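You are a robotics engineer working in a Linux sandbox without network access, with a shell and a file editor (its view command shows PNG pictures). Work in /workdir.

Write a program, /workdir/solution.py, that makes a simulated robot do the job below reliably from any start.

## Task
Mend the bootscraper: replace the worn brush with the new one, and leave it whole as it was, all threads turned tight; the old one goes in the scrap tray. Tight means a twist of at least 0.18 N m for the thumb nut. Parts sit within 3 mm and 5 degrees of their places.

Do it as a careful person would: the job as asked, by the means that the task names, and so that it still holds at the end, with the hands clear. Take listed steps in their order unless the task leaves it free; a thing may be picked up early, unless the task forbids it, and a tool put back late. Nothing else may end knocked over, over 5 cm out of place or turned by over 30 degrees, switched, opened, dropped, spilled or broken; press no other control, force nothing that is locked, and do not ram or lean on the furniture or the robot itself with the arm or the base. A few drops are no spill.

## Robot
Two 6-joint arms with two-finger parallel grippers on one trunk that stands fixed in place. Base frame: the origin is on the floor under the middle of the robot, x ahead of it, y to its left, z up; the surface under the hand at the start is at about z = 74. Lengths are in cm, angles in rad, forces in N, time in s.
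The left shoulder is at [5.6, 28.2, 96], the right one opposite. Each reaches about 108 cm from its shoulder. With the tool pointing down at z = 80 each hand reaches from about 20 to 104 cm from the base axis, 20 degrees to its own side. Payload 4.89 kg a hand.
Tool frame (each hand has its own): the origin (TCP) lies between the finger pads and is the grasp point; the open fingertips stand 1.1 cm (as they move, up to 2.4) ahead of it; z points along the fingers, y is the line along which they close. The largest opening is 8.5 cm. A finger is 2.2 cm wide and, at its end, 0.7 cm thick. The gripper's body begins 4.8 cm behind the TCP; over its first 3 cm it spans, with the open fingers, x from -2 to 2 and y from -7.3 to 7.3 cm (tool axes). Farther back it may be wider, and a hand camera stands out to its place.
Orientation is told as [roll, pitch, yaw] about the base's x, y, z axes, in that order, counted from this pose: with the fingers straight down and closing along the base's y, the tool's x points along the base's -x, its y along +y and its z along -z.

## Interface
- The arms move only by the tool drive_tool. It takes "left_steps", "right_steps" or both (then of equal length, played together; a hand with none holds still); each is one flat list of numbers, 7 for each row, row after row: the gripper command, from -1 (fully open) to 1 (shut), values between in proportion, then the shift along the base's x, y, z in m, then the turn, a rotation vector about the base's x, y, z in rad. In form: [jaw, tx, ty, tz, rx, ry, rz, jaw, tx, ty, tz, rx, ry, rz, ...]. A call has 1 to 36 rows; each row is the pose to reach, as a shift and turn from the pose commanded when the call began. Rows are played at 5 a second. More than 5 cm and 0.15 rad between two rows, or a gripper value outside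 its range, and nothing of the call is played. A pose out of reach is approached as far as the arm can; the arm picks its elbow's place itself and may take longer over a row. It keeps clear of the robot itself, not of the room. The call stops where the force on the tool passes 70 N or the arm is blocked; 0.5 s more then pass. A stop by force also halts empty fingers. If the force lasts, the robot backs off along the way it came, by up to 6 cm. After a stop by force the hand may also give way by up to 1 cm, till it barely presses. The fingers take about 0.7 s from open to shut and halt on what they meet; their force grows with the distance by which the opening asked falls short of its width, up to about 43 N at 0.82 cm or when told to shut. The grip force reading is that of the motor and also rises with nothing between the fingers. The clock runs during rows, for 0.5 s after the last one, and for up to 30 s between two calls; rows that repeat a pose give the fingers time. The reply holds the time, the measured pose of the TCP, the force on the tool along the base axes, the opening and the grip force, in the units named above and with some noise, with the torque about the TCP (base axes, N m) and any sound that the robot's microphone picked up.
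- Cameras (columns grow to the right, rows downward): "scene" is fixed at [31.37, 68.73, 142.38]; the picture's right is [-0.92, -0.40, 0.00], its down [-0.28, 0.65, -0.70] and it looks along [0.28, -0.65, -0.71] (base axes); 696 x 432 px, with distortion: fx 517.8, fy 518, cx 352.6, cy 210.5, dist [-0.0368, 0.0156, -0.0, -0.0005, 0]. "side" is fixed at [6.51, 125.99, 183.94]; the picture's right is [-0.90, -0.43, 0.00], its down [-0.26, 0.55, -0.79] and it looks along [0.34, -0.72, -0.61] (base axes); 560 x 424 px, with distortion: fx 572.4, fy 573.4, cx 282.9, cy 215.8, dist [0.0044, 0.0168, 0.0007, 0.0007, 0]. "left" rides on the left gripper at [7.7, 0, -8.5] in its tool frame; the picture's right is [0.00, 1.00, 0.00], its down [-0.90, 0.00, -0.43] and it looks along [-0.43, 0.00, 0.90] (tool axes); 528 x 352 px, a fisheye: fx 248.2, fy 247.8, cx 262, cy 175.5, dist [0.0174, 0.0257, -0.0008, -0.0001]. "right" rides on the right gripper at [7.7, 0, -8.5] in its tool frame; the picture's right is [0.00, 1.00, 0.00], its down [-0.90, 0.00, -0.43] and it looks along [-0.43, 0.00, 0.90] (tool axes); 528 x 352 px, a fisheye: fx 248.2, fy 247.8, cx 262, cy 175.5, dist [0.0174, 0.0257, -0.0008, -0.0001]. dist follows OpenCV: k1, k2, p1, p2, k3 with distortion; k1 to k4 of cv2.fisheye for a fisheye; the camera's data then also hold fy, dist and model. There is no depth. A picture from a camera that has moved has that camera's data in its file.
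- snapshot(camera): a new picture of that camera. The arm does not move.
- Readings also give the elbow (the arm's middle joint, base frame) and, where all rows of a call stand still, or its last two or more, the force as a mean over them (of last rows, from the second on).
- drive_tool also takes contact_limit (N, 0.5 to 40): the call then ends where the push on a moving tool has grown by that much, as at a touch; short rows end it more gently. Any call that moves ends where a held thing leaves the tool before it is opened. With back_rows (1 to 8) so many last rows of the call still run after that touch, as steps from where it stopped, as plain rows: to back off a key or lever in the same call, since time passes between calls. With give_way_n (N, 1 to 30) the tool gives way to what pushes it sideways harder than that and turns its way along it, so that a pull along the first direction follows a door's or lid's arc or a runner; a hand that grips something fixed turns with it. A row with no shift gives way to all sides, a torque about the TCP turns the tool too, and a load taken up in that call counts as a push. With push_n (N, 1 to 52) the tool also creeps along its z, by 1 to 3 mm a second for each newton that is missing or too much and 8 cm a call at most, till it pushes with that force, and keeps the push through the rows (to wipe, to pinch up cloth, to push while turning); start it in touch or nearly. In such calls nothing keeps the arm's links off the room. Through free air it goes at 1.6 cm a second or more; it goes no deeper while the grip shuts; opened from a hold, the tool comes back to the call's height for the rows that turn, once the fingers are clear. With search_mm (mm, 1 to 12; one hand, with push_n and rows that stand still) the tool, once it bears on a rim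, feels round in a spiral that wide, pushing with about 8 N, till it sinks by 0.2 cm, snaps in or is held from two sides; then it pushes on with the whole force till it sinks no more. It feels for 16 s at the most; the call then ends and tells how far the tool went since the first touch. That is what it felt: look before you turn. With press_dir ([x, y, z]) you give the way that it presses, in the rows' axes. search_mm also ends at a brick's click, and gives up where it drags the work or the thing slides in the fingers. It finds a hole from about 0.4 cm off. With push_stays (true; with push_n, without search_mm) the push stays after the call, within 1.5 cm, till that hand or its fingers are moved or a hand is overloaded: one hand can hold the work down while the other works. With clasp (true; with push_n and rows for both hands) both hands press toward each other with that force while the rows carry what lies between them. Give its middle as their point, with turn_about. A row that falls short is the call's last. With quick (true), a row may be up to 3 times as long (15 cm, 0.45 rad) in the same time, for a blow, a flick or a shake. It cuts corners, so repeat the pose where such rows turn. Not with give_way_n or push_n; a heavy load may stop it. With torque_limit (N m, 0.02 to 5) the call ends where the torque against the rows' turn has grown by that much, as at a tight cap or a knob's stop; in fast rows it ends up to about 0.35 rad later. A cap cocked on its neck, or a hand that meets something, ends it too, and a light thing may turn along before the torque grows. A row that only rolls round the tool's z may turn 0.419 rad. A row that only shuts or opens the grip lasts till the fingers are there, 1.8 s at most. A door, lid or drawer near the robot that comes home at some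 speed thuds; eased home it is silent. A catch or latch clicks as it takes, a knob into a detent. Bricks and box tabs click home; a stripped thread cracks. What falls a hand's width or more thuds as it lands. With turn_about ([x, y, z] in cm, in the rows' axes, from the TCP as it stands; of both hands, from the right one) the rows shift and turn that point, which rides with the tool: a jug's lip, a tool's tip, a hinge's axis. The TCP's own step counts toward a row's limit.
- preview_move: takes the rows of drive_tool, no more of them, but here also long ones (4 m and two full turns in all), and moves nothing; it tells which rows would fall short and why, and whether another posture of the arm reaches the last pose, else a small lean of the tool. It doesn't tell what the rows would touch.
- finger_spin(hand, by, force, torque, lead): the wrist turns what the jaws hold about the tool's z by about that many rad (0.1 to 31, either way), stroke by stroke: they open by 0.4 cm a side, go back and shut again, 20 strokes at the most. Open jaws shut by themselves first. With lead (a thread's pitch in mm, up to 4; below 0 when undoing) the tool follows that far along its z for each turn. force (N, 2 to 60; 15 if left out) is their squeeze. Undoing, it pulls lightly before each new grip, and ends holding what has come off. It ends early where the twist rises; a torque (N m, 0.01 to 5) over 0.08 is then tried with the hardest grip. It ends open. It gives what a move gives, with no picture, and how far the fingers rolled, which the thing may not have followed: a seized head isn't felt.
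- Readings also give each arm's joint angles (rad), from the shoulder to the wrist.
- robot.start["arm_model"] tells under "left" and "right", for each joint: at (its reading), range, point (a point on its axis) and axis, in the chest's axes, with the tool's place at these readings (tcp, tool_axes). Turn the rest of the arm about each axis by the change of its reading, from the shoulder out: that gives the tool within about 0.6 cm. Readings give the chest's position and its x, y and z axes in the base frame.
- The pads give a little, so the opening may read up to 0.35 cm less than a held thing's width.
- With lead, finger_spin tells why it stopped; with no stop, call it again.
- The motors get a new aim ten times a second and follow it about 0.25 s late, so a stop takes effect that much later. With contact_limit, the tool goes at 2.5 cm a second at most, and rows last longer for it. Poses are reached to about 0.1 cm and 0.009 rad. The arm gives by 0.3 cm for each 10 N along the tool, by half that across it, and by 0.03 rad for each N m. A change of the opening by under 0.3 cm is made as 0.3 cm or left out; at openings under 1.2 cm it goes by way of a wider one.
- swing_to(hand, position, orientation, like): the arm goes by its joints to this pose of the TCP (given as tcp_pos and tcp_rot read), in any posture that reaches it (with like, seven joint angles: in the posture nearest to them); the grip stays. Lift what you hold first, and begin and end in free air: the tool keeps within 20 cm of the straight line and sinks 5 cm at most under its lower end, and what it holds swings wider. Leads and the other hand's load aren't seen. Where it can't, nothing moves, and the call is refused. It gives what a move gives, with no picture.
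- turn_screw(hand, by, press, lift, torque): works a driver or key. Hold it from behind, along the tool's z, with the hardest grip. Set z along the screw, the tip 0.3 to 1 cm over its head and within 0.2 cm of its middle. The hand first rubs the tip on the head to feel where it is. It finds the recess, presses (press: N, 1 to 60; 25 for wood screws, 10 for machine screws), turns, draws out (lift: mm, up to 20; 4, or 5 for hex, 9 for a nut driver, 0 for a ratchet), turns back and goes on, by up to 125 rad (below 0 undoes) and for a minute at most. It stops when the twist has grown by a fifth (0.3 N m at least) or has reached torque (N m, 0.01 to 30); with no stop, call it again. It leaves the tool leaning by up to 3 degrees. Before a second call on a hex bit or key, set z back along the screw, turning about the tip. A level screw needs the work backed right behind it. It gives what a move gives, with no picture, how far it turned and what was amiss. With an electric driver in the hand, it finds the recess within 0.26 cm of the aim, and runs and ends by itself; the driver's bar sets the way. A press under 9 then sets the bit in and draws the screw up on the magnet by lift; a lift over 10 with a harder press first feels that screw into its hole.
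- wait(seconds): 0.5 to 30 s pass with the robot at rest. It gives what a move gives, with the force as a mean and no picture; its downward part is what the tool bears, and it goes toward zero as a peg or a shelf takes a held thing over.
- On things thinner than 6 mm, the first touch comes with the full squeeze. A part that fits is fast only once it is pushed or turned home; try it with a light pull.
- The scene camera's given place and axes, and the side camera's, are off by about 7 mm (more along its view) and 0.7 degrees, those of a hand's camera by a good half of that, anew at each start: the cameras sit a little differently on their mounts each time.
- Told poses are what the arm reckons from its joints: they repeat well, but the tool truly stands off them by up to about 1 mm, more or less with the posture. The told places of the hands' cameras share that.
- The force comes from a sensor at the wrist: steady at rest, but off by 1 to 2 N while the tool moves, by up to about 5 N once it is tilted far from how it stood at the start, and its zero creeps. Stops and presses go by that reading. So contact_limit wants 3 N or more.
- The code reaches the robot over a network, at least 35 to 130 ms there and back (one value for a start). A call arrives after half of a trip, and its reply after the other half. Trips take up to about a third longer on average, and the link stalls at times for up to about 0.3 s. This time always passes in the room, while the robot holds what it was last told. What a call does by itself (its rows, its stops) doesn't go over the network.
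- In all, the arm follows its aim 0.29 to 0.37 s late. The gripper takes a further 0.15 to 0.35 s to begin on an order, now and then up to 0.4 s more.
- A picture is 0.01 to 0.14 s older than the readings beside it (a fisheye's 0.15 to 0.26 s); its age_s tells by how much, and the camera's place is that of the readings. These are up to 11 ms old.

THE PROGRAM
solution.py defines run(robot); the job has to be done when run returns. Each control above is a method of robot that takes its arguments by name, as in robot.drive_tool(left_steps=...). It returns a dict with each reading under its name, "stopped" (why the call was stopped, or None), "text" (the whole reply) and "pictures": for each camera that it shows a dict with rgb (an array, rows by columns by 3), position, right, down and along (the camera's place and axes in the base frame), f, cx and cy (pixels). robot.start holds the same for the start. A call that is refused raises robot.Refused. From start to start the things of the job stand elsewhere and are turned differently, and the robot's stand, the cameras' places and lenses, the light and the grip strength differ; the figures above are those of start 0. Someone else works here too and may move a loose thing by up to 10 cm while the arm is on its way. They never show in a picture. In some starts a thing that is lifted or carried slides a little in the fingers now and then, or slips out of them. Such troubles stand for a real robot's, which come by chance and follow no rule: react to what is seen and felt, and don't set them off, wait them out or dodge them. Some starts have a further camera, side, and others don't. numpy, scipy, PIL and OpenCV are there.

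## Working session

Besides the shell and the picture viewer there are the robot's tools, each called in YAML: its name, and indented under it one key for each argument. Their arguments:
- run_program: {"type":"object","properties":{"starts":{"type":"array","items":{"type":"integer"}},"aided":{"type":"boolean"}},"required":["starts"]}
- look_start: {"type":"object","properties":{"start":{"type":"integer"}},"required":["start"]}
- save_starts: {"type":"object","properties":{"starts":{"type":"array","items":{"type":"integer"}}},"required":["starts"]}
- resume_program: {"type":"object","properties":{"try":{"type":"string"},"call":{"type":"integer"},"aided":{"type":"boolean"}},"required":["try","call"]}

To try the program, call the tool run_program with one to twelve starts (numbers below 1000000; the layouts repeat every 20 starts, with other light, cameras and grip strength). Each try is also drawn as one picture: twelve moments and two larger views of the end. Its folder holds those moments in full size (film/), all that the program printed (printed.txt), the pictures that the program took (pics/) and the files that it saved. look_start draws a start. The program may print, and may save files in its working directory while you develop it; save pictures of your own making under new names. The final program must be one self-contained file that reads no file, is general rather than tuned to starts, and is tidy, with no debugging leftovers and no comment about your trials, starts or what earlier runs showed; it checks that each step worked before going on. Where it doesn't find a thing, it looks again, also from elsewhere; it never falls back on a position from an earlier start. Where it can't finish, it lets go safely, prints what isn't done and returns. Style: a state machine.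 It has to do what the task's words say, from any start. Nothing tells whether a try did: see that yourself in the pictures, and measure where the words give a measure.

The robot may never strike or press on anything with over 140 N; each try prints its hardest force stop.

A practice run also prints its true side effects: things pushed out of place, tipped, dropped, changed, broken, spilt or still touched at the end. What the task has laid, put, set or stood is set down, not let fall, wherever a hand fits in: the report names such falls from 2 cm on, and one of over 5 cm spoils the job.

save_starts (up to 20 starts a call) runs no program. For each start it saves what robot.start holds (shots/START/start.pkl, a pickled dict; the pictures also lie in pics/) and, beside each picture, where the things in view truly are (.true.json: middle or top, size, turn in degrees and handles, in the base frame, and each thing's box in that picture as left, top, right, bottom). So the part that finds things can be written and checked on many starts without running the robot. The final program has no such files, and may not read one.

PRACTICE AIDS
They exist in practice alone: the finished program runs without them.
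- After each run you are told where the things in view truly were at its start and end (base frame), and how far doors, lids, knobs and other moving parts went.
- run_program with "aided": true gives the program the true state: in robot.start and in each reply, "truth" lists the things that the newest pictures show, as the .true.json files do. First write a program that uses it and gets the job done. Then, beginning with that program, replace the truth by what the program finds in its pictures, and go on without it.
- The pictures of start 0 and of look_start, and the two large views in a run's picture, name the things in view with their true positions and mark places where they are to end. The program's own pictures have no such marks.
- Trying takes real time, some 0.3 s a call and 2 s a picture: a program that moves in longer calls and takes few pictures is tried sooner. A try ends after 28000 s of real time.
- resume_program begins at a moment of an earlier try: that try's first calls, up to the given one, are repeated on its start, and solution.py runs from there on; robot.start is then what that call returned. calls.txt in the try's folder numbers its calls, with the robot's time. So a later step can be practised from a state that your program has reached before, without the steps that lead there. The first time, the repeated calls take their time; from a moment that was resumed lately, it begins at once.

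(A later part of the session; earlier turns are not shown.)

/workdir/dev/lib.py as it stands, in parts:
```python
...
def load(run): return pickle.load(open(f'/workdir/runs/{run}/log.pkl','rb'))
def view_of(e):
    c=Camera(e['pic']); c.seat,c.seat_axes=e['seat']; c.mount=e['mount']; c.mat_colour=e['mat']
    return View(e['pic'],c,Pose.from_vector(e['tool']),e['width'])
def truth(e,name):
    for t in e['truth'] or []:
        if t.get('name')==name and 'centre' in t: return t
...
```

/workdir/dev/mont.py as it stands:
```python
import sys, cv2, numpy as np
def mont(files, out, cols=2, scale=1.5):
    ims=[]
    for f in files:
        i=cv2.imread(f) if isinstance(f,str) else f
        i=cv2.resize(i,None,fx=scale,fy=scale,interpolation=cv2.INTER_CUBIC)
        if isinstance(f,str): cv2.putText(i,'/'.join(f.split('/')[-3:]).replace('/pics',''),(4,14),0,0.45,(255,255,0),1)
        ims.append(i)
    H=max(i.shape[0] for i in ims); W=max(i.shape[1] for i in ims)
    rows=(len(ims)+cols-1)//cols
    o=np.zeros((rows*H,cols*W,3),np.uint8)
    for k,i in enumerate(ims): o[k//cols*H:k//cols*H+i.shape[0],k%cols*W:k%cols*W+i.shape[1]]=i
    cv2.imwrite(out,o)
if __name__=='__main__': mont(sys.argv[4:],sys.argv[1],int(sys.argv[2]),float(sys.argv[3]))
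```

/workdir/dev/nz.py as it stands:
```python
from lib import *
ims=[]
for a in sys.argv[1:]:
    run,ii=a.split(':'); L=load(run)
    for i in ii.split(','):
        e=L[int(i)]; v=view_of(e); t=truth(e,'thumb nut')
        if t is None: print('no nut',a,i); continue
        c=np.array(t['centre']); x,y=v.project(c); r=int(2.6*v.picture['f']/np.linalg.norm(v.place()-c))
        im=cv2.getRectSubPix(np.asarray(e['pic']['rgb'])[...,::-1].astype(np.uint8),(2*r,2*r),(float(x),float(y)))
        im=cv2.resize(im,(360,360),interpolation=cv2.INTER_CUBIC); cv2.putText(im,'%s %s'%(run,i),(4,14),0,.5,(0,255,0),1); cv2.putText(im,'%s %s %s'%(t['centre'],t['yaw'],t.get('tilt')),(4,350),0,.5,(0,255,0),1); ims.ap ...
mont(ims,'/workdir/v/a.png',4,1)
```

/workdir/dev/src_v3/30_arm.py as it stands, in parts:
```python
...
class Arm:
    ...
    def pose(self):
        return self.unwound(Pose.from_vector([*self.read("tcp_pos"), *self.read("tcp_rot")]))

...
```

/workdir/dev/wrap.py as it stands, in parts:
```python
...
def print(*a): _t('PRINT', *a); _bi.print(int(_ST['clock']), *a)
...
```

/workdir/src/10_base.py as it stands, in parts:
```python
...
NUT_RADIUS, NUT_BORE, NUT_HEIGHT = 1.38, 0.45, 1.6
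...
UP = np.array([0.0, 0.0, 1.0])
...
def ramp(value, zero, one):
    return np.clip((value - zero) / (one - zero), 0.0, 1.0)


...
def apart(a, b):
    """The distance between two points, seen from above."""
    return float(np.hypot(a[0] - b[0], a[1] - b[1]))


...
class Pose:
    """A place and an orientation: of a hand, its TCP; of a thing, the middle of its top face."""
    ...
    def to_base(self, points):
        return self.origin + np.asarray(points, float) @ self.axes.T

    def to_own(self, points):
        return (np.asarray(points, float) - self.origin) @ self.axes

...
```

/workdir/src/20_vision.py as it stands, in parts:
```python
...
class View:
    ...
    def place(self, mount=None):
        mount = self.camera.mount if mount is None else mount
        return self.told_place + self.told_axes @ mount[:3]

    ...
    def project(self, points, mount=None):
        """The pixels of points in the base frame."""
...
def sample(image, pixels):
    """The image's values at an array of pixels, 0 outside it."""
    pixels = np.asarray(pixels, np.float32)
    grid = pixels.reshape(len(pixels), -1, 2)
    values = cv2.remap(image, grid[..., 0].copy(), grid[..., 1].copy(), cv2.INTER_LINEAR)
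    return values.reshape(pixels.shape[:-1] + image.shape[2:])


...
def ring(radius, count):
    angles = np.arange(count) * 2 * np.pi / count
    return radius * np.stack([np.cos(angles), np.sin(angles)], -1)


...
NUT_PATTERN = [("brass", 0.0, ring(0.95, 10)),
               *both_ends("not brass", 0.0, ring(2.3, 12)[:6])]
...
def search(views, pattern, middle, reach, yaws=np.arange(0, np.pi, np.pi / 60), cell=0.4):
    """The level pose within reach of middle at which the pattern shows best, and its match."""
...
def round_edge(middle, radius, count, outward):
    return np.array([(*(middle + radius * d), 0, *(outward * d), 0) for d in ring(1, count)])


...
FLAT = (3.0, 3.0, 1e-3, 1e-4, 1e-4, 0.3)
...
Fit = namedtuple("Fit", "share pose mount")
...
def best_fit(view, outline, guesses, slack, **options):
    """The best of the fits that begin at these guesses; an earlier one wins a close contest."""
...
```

View /workdir/v/a.png

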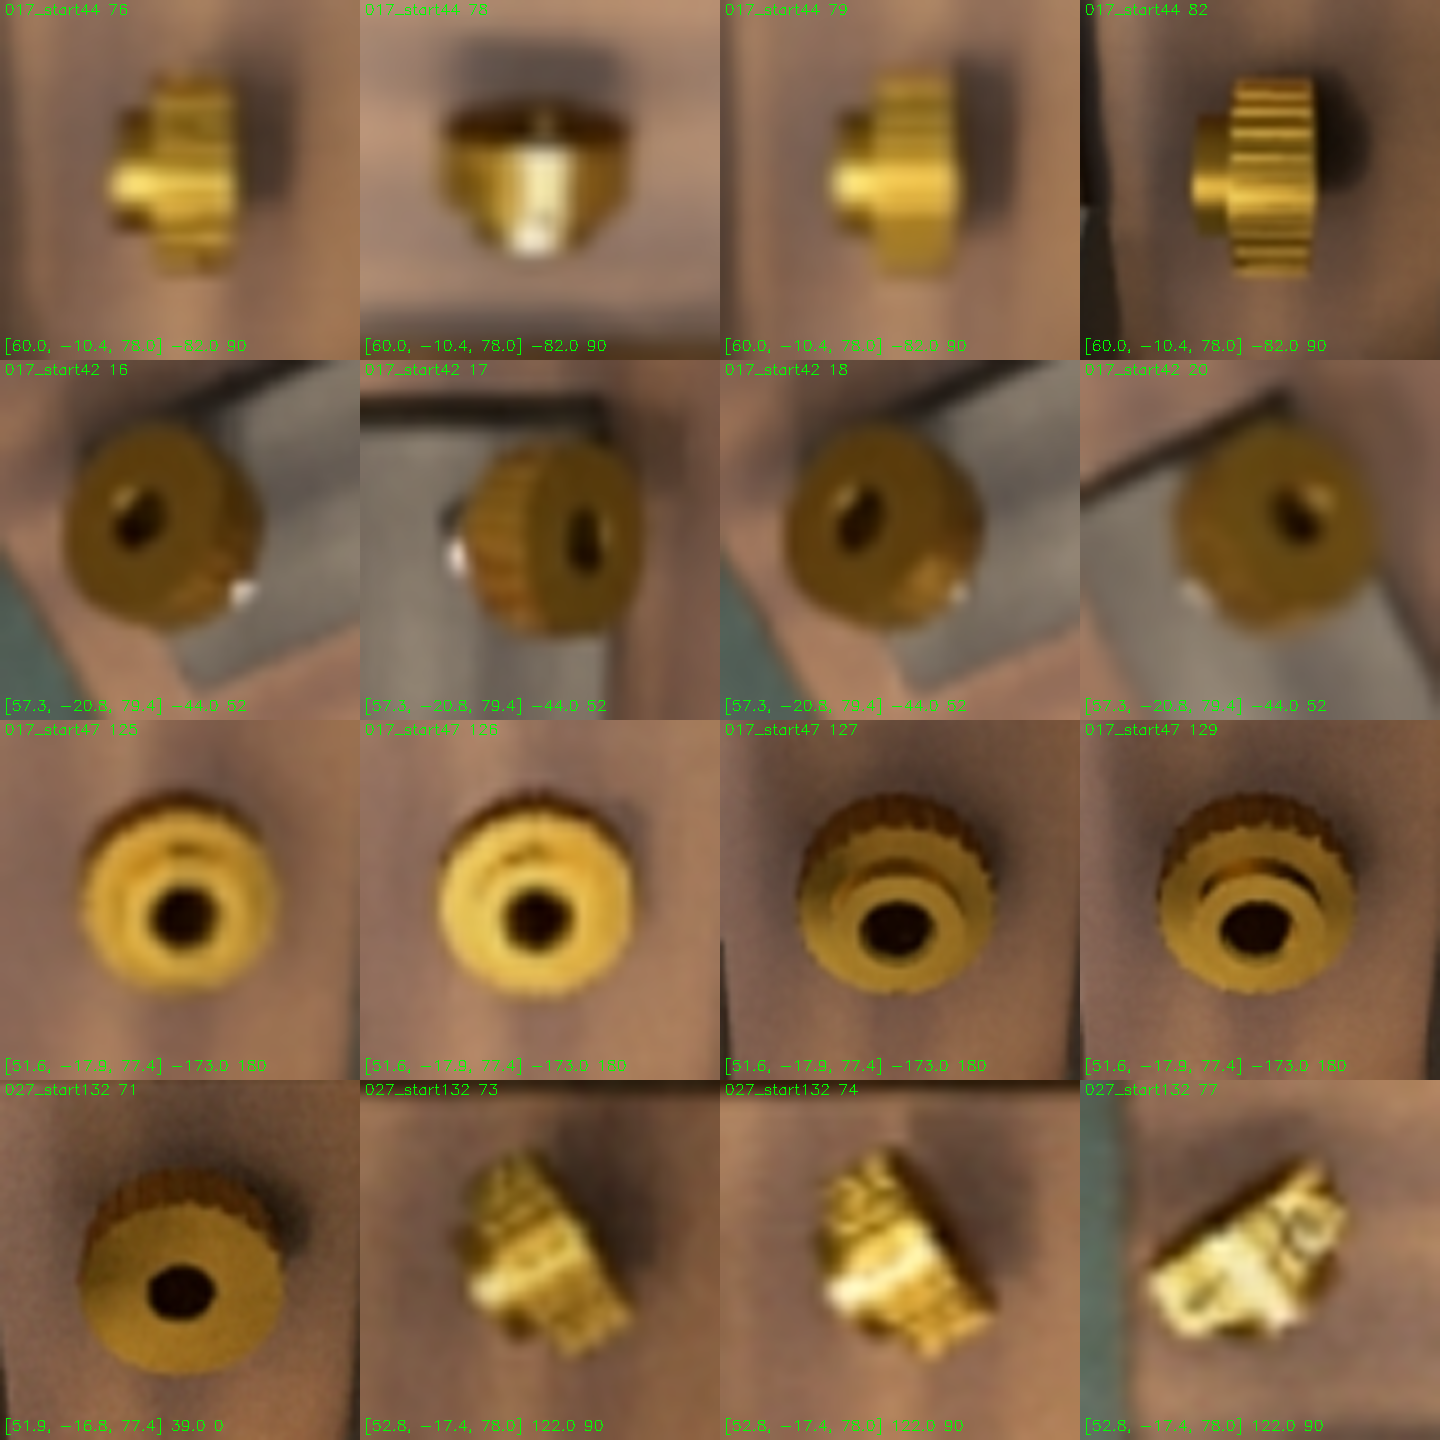

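```bash
cd /workdir && cp -r src dev/src_v4
cd dev && cat > n1.py <<'E'
from lib import *
import collections
# shares of far/close nut fits, by true tilt
st=collections.defaultdict(list)
for d in sorted(glob.glob('/workdir/runs/02[17]_*')+glob.glob('/workdir/runs/017_*')+glob.glob('/workdir/runs/019_*')):
    run=d.split('/')[-1]
    try: L=load(run)
    except Exception as ex: continue
    for i,e in enumerate(L):
        t=truth(e,'thumb nut')
        for f in e.get('fits',[]):
            if f[0]=='NUT_OUTLINE' and t and apart(f[2][:3],t['centre'])<1.5:
                st[('far' if e['tool'][2]>95 else 'held' if e['width']<3 else 'close',t.get('tilt',0) if t.get('tilt',0)>10 else 0)].append((f[1],run,i))
for k,v in sorted(st.items()):
    s=np.array([x[0] for x in v]); print(k,len(v),np.percentile(s,[0,2,10,50,90,100]), [(round(a,2),b,c) for a,b,c in sorted(v)[:4]] if k[1]==0 else '')
E
time python3 n1.py
```

```text
('close', 0) 105 [0.65 0.8  0.92 0.98 1.   1.  ] [(0.65, '027_start130', 65), (0.72, '021_start114', 54), (0.8, '027_start128', 69), (0.82, '027_start130', 16)]
('close', 90) 9 [0.4  0.4  0.4  0.45 0.51 0.53] 
('close', 180) 11 [0.68 0.68 0.68 0.7  0.72 0.72] 
('far', 0) 125 [0.73 0.74 0.83 1.   1.   1.  ] [(0.73, '019_start106', 17), (0.73, '019_start108', 17), (0.73, '021_start116', 17), (0.75, '021_start112', 15)]
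('far', 46) 40 [0.48 0.5  0.53 0.58 0.62 0.65] 
('far', 52) 77 [0.52 0.52 0.53 0.58 0.62 0.65] 
('far', 90) 77 [0.45 0.48 0.51 0.57 0.67 0.72] 
('far', 180) 11 [0.87 0.87 0.87 0.92 0.98 1.  ] 
('held', 0) 130 [0.74 0.78 0.83 0.92 1.   1.  ] [(0.74, '027_start130', 67), (0.75, '021_start120', 18), (0.77, '027_start128', 71), (0.78, '027_start132', 15)]
('held', 180) 1 [0.76 0.76 0.76 0.76 0.76 0.76] 
real	0m2.827s
user	0m1.012s
sys	0m1.777s
```

```bash
cd /workdir/dev && cat > n2.py <<'E'
from lib import *
import collections,warnings
HEAD,COL=1.0,0.88
def circ(r,n,o,z): return round_edge((0,0),r,n,o)-[0,0,z,0,0,0]
TOP=np.vstack([circ(NUT_RADIUS,40,1,0),circ(NUT_BORE,20,-1,0)])
def tipped(t):
    # seen from an upright nut standing on the same spot
    sag=max(NUT_RADIUS*abs(np.sin(t))+0.5*abs(np.cos(t)), COL*abs(np.sin(t))+1.1*np.cos(t))
    return Pose((sag-NUT_HEIGHT)*UP,roll=t)@Pose(0.5*UP)
def cyl(r,z0,z1): return np.array([(*p,z) for p in ring(r,20) for z in (z0,z1)])
SOL=[cyl(NUT_RADIUS,0,-HEAD),cyl(COL,-HEAD,-NUT_HEIGHT)]
def brassmap(v):
    logs=np.log(cv2.GaussianBlur(v.rgb,(0,0),0.7)+8); mat=v.camera.mat_colour
    b=logs[...,1]-logs[...,2]-(mat[1]-mat[2]); light=logs[...,1]-mat[1]
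    return np.maximum(ramp(b,.38,.55)*ramp(light,-1.5,-1.1),ramp(v.rgb[...,:2].min(-1),228,245)).astype(np.float32)
CELL=0.08; N=36
offs=np.arange(-N,N+1)*CELL
def shape(v,pose,mid):
    im=np.zeros((2*N+1,)*2,np.uint8); cam=v.place()
    def flat(P):
        s=cam-P; Q=P+s*((mid[2]-P[:,2])/s[:,2])[:,None]
        return cv2.convexHull(np.rint(((Q-mid)[:,1::-1]/CELL+N)*8).astype(np.int32))
    for S in SOL: cv2.fillConvexPoly(im,flat(pose.to_base(S)),1,shift=3)
    z=0 if pose.to_own(cam)[2]>-0.8 else -NUT_HEIGHT
    cv2.fillConvexPoly(im,flat(pose.to_base(cyl(NUT_BORE,z,z))),0,shift=3)
    return im.astype(np.float32)
def posture(v,base):
    mid=base.origin-0.4*UP
    o=np.arange(-N-12,N+13)*CELL
    plane=np.stack([*np.meshgrid(o,o,indexing='ij'),np.zeros((len(o),)*2)],-1)+mid
    B=sample(brassmap(v),v.project(plane))
    res=[]
    for t in (0,0.9,np.pi/2,np.pi):
        best=None
        for yaw in (np.arange(0,2*np.pi,np.pi/18) if 0<t<3 else [0]):
            T=shape(v,Pose(base.origin,yaw)@tipped(t),mid)[8:-8,8:-8]
            T=cv2.GaussianBlur(T,(0,0),1.0)
            R=cv2.matchTemplate(B,T,cv2.TM_CCOEFF_NORMED); i,j=np.unravel_index(R.argmax(),R.shape)
            if best is None or R[i,j]>best[0]: best=(R[i,j],Pose(base.origin+[(i-20)*CELL,(j-20)*CELL,0],yaw)@tipped(t),T,B[i:i+T.shape[0],j:j+T.shape[1]])
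        res.append(best)
    return res
if __name__=='__main__':
    ims=[]
    for a in sys.argv[1:]:
        run,ii=a.split(':'); L=load(run)
        for i in ii.split(','):
            e=L[int(i)]; v=view_of(e); t=truth(e,'thumb nut'); c=np.array(t['centre'])
            z=(78.2 if c[2]>78.5 else 76.6 if c[2]>76.5 else 74.6)+1.6
            t0=time.time(); r=posture(v,Pose([c[0],c[1],z]))
            k=int(np.argmax([x[0] for x in r]))
            print(run,i,t['centre'],t.get('tilt'),' '.join('%.3f'%x[0] for x in r),k,r[k][1],'%.2fs'%(time.time()-t0))
            row=np.hstack([r[k][3]]+[x[2] for x in r]); ims.append(cv2.resize(cv2.cvtColor((row*255).astype(np.uint8),cv2.COLOR_GRAY2BGR),None,fx=2,fy=2))
    mont(ims,'/workdir/v/a.png',2,1)
E
python3 n2.py 017_start44:76,78,79,82 017_start42:16,17,18,20 017_start47:125,126,127,129 027_start132:70,71,73,74,77 019_start106:17 019_start108:17 021_start116:17 021_start112:15 027_start130:65
```

```text
017_start44 76 [60.0, -10.4, 78.0] 90 0.632 0.798 0.959 0.653 2 [59.27 -10.65 77.98 | 90.0 0.0 -80.00] 0.08s
017_start44 78 [60.0, -10.4, 78.0] 90 0.655 0.734 0.746 0.679 2 [60.41 -10.39 77.98 | 90.0 0.0 100.00] 0.08s
017_start44 79 [60.0, -10.4, 78.0] 90 0.618 0.786 0.957 0.641 2 [59.26 -10.48 77.98 | 90.0 0.0 -90.00] 0.08s
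017_start44 82 [60.0, -10.4, 78.0] 90 0.652 0.786 0.965 0.681 2 [59.27 -10.57 77.98 | 90.0 0.0 -80.00] 0.08s
017_start42 16 [57.3, -20.8, 79.4] 52 0.880 0.935 0.894 0.885 1 [56.65 -21.26 79.90 | 51.6 0.0 -40.00] 0.08s
017_start42 17 [57.3, -20.8, 79.4] 52 0.845 0.923 0.896 0.861 1 [56.51 -20.81 79.90 | 51.6 0.0 -100.00] 0.08s
017_start42 18 [57.3, -20.8, 79.4] 52 0.869 0.925 0.897 0.873 1 [56.65 -21.26 79.90 | 51.6 0.0 -40.00] 0.08s
017_start42 20 [57.3, -20.8, 79.4] 52 0.868 0.919 0.905 0.882 1 [57.43 -21.09 79.90 | 51.6 0.0 70.00] 0.08s
017_start47 125 [51.6, -17.9, 77.4] 180 0.937 0.918 0.882 0.958 3 [51.60 -17.90 76.60 | 180.0 0.0 0.00] 0.08s
017_start47 126 [51.6, -17.9, 77.4] 180 0.929 0.924 0.896 0.943 3 [51.60 -17.82 76.60 | 180.0 0.0 0.00] 0.08s
017_start47 127 [51.6, -17.9, 77.4] 180 0.908 0.858 0.861 0.953 3 [51.68 -17.82 76.60 | 180.0 0.0 0.00] 0.08s
017_start47 129 [51.6, -17.9, 77.4] 180 0.907 0.856 0.864 0.952 3 [51.68 -17.82 76.60 | 180.0 0.0 0.00] 0.08s
027_start132 70 [51.9, -16.8, 77.4] 0 0.948 0.931 0.878 0.943 0 [51.82 -16.80 78.20 | 0.0 0.0 0.00] 0.08s
027_start132 71 [51.9, -16.8, 77.4] 0 0.964 0.900 0.873 0.915 0 [51.82 -16.80 78.20 | 0.0 0.0 0.00] 0.08s
027_start132 73 [52.8, -17.4, 78.0] 90 0.663 0.810 0.947 0.681 2 [52.13 -17.81 77.98 | 90.0 0.0 -60.00] 0.08s
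027_start132 74 [52.8, -17.4, 78.0] 90 0.717 0.819 0.893 0.713 2 [52.21 -17.81 77.98 | 90.0 0.0 -60.00] 0.08s
027_start132 77 [52.8, -17.4, 78.0] 90 0.584 0.639 0.671 0.610 2 [51.97 -17.89 77.98 | 90.0 0.0 -60.00] 0.08s
019_start106 17 [54.4, -20.1, 77.4] 0 0.932 0.938 0.896 0.930 1 [54.74 -20.38 78.30 | 51.6 0.0 60.00] 0.08s
019_start108 17 [44.7, -27.4, 77.4] 0 0.928 0.934 0.898 0.926 1 [45.12 -27.76 78.30 | 51.6 0.0 60.00] 0.08s
021_start116 17 [60.4, -17.8, 79.7] 0 0.915 0.933 0.898 0.916 1 [60.70 -17.81 79.90 | 51.6 0.0 50.00] 0.08s
021_start112 15 [58.0, -16.0, 79.7] 0 0.924 0.933 0.894 0.935 3 [58.08 -15.52 78.20 | 180.0 0.0 0.00] 0.08s
027_start130 65 [58.9, -20.1, 77.4] 0 0.949 0.912 0.899 0.923 0 [58.82 -20.10 78.20 | 0.0 0.0 0.00] 0.08s
```

View /workdir/v/a.png

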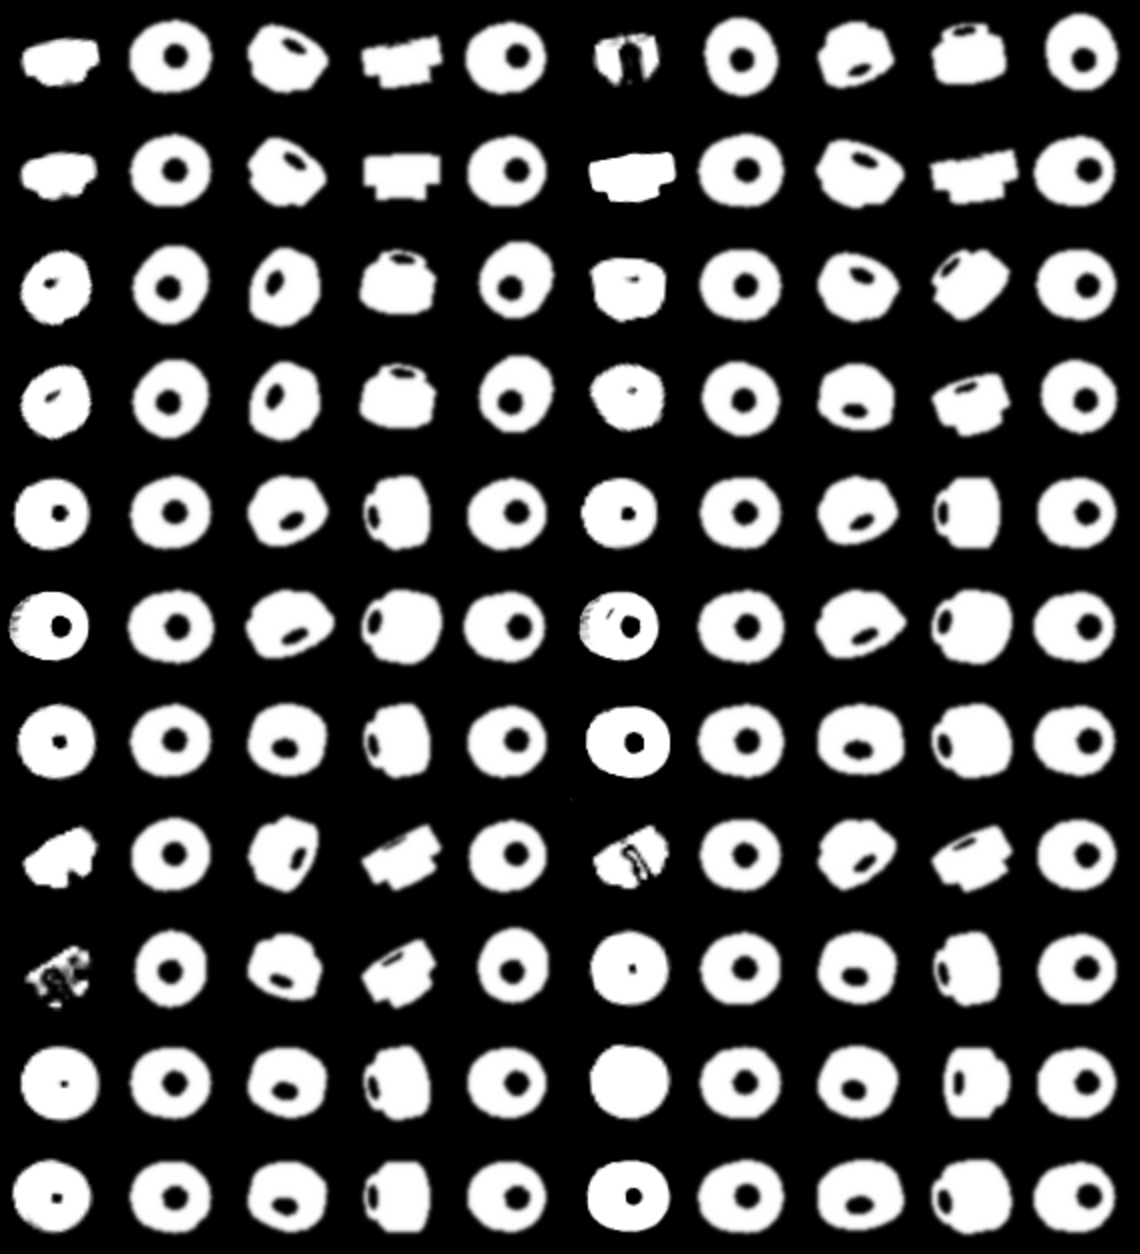

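```bash
cd /workdir/dev && cat > n3.py <<'E'
from lib import *
from n2 import circ,tipped,HEAD,COL
TOP=np.vstack([circ(NUT_RADIUS,40,1,0),circ(NUT_BORE,20,-1,0),circ(NUT_RADIUS,40,1,HEAD)])
TOP=np.vstack([circ(NUT_RADIUS,40,1,0),circ(NUT_BORE,20,-1,0)]) if len(sys.argv)>1 and sys.argv[1]=='-' else TOP
BOT=np.vstack([circ(NUT_RADIUS,40,1,0.6),circ(NUT_BORE,20,-1,0),circ(COL,20,1,0)])
SL=(1,1,1,0.05,0.15,1e-4)
def hyp(v,base):
    res=[]
    starts=[base@Pose([*s,0]) for s in np.vstack([[0,0],ring(0.5,6)])]
    res.append(best_fit(v,TOP,starts,FLAT,spans=(0.4,0.2,0.1)))
    for t in (0.9,np.pi/2):
        gs=[Pose(base.origin,y)@tipped(t) for y in np.arange(0,2*np.pi,np.pi/8)]
        gs=[g for g in gs if g.to_own(v.place())[2]>0.15*np.linalg.norm(v.place()-g.origin)]
        res.append(best_fit(v,TOP,gs,SL,spans=(0.4,0.2,0.1)) if gs else Fit(0,base,None))
    res.append(best_fit(v,BOT,starts,FLAT,spans=(0.4,0.2,0.1)))
    return res
if __name__=='__main__':
    ims=[]
    for a in sys.argv[2:]:
        run,ii=a.split(':'); L=load(run)
        for i in ii.split(','):
            e=L[int(i)]; v=view_of(e); t=truth(e,'thumb nut'); c=np.array(t['centre'])
            z=(78.2 if c[2]>78.5 else 76.6 if c[2]>76.5 else 74.6)+1.6
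            g,_=search([v],NUT_PATTERN,np.array([c[0],c[1],z]),2,[0],0.1)
            t0=time.time(); r=hyp(v,g)
            k=int(np.argmax([x[0] for x in r]))
            print(run,i,t['centre'],t.get('tilt'),' '.join('%.2f'%x[0] for x in r),k,r[k][1],'%.2fs'%(time.time()-t0))
E
A="017_start44:76,78,79,82 017_start42:16,17,18,20 017_start47:125,126,127,129 027_start132:70,71,73,74,77 019_start106:17 019_start108:17 021_start116:17 021_start112:15 027_start130:65"
python3 n3.py - $A; python3 n3.py + $A
```

```text
017_start44 76 [60.0, -10.4, 78.0] 90 0.55 0.70 0.88 0.54 2 [59.36 -11.12 77.95 | 89.0 0.0 -79.16] 1.54s
017_start44 78 [60.0, -10.4, 78.0] 90 0.72 0.78 0.60 0.61 1 [59.94 -10.43 77.72 | 53.2 -0.4 -90.51] 1.53s
017_start44 79 [60.0, -10.4, 78.0] 90 0.63 0.57 0.43 0.49 0 [59.63 -10.47 78.20 | 0.0 -0.0 23.39] 1.57s
017_start44 82 [60.0, -10.4, 78.0] 90 0.47 0.57 0.39 0.38 1 [60.08 -9.86 76.61 | 55.0 17.5 45.87] 1.55s
017_start42 16 [57.3, -20.8, 79.4] 52 0.63 0.78 0.57 0.42 1 [56.87 -21.22 78.90 | 54.2 5.7 -82.84] 1.63s
017_start42 17 [57.3, -20.8, 79.4] 52 0.53 0.93 0.32 0.44 1 [56.63 -20.73 79.35 | 52.7 15.4 -92.14] 1.38s
017_start42 18 [57.3, -20.8, 79.4] 52 0.63 0.82 0.58 0.47 1 [56.85 -21.22 78.99 | 54.1 16.7 -90.25] 1.50s
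017_start42 20 [57.3, -20.8, 79.4] 52 0.85 0.80 0.50 0.56 0 [56.96 -20.89 79.80 | 0.0 -0.0 -0.02] 1.52s
017_start47 125 [51.6, -17.9, 77.4] 180 0.85 0.60 0.55 0.78 0 [51.67 -18.14 78.20 | -0.0 0.0 18.68] 1.61s
017_start47 126 [51.6, -17.9, 77.4] 180 0.88 0.58 0.52 0.78 0 [51.66 -18.08 78.20 | -0.0 0.0 -18.56] 1.52s
017_start47 127 [51.6, -17.9, 77.4] 180 0.72 0.70 0.53 0.69 0 [51.65 -18.16 78.20 | -0.0 -0.0 13.15] 1.47s
017_start47 129 [51.6, -17.9, 77.4] 180 0.70 0.55 0.50 0.65 0 [51.65 -18.17 78.20 | -0.0 -0.0 17.15] 1.42s
027_start132 70 [51.9, -16.8, 77.4] 0 1.00 1.00 0.48 0.57 0 [51.88 -16.82 78.20 | -0.0 -0.0 -10.85] 0.60s
027_start132 71 [51.9, -16.8, 77.4] 0 0.98 0.42 0.43 0.40 0 [51.88 -16.74 78.20 | -0.0 -0.0 1.20] 1.19s
027_start132 73 [52.8, -17.4, 78.0] 90 0.63 0.68 1.00 0.54 2 [52.18 -17.68 78.00 | 94.5 -0.0 -58.07] 1.47s
027_start132 74 [52.8, -17.4, 78.0] 90 0.57 0.63 1.00 0.54 2 [52.31 -17.59 77.91 | 99.5 -0.0 -59.98] 1.43s
027_start132 77 [52.8, -17.4, 78.0] 90 0.58 0.70 1.00 0.46 2 [52.29 -17.73 77.72 | 97.1 0.0 -56.10] 1.43s
019_start106 17 [54.4, -20.1, 77.4] 0 0.75 0.82 0.47 0.62 1 [54.44 -20.23 78.18 | 48.8 2.9 3.66] 1.53s
019_start108 17 [44.7, -27.4, 77.4] 0 0.75 0.82 0.48 0.61 1 [44.83 -27.62 78.24 | 49.5 1.4 1.76] 1.48s
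021_start116 17 [60.4, -17.8, 79.7] 0 0.73 0.83 0.57 0.34 1 [60.42 -18.07 80.99 | 47.7 0.7 0.88] 1.63s
021_start112 15 [58.0, -16.0, 79.7] 0 0.75 0.80 0.58 0.42 1 [58.08 -16.24 80.77 | 50.9 0.4 0.55] 1.53s
027_start130 65 [58.9, -20.1, 77.4] 0 0.68 0.43 0.40 0.38 0 [58.82 -20.02 78.20 | -0.0 -0.0 12.42] 1.55s
017_start44 76 [60.0, -10.4, 78.0] 90 0.53 0.67 0.72 0.54 2 [59.38 -11.23 77.99 | 89.2 0.0 -78.55] 1.58s
017_start44 78 [60.0, -10.4, 78.0] 90 0.59 0.61 0.54 0.61 1 [60.56 -10.26 76.96 | 50.8 -5.4 105.69] 1.56s
017_start44 79 [60.0, -10.4, 78.0] 90 0.59 0.53 0.49 0.49 0 [59.63 -10.47 78.20 | 0.0 -0.0 -23.19] 1.59s
017_start44 82 [60.0, -10.4, 78.0] 90 0.43 0.45 0.39 0.38 1 [60.04 -9.96 76.81 | 53.6 6.6 53.33] 1.51s
017_start42 16 [57.3, -20.8, 79.4] 52 0.65 0.84 0.53 0.42 1 [56.83 -21.18 79.05 | 54.4 5.5 -83.06] 1.53s
017_start42 17 [57.3, -20.8, 79.4] 52 0.65 0.94 0.28 0.44 1 [56.63 -20.79 79.49 | 52.6 15.4 -92.21] 1.36s
017_start42 18 [57.3, -20.8, 79.4] 52 0.62 0.87 0.54 0.47 1 [56.81 -21.17 79.15 | 53.9 16.5 -90.62] 1.52s
017_start42 20 [57.3, -20.8, 79.4] 52 0.72 0.87 0.47 0.56 1 [56.72 -20.69 78.96 | 53.9 15.3 -92.34] 1.47s
017_start47 125 [51.6, -17.9, 77.4] 180 0.80 0.66 0.70 0.78 0 [51.66 -18.10 78.20 | -0.0 -0.0 18.37] 1.60s
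017_start47 126 [51.6, -17.9, 77.4] 180 0.75 0.66 0.67 0.78 3 [51.65 -17.89 78.20 | -0.0 -0.0 -0.58] 1.54s
017_start47 127 [51.6, -17.9, 77.4] 180 0.73 0.57 0.53 0.69 0 [51.66 -18.16 78.20 | -0.0 -0.0 -17.15] 1.52s
017_start47 129 [51.6, -17.9, 77.4] 180 0.71 0.60 0.58 0.65 0 [51.65 -18.17 78.20 | -0.0 -0.0 17.41] 1.49s
027_start132 70 [51.9, -16.8, 77.4] 0 0.82 0.76 0.52 0.57 0 [51.88 -16.81 78.20 | -0.0 -0.0 10.97] 1.53s
027_start132 71 [51.9, -16.8, 77.4] 0 0.95 0.53 0.44 0.40 0 [51.88 -16.74 78.20 | -0.0 -0.0 0.35] 1.19s
027_start132 73 [52.8, -17.4, 78.0] 90 0.56 0.54 0.91 0.54 2 [52.12 -17.61 78.22 | 94.3 -0.0 -57.99] 1.54s
027_start132 74 [52.8, -17.4, 78.0] 90 0.52 0.58 0.94 0.54 2 [52.31 -17.52 77.73 | 99.5 -0.0 -59.93] 1.45s
027_start132 77 [52.8, -17.4, 78.0] 90 0.58 0.55 0.92 0.46 2 [52.30 -17.73 77.68 | 97.0 0.0 -56.00] 1.44s
019_start106 17 [54.4, -20.1, 77.4] 0 0.68 0.65 0.48 0.62 0 [54.42 -20.01 78.20 | -0.0 -0.0 18.27] 1.58s
019_start108 17 [44.7, -27.4, 77.4] 0 0.65 0.63 0.52 0.61 0 [44.83 -27.37 78.20 | -0.0 -0.0 13.39] 1.52s
021_start116 17 [60.4, -17.8, 79.7] 0 0.71 0.67 0.54 0.34 0 [60.39 -17.39 79.80 | -0.0 -0.0 -0.76] 1.55s
021_start112 15 [58.0, -16.0, 79.7] 0 0.71 0.63 0.56 0.42 0 [58.12 -15.63 79.80 | -0.0 0.0 -3.82] 1.50s
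027_start130 65 [58.9, -20.1, 77.4] 0 0.73 0.55 0.41 0.38 0 [58.81 -20.02 78.20 | -0.0 -0.0 11.39] 1.52s
```

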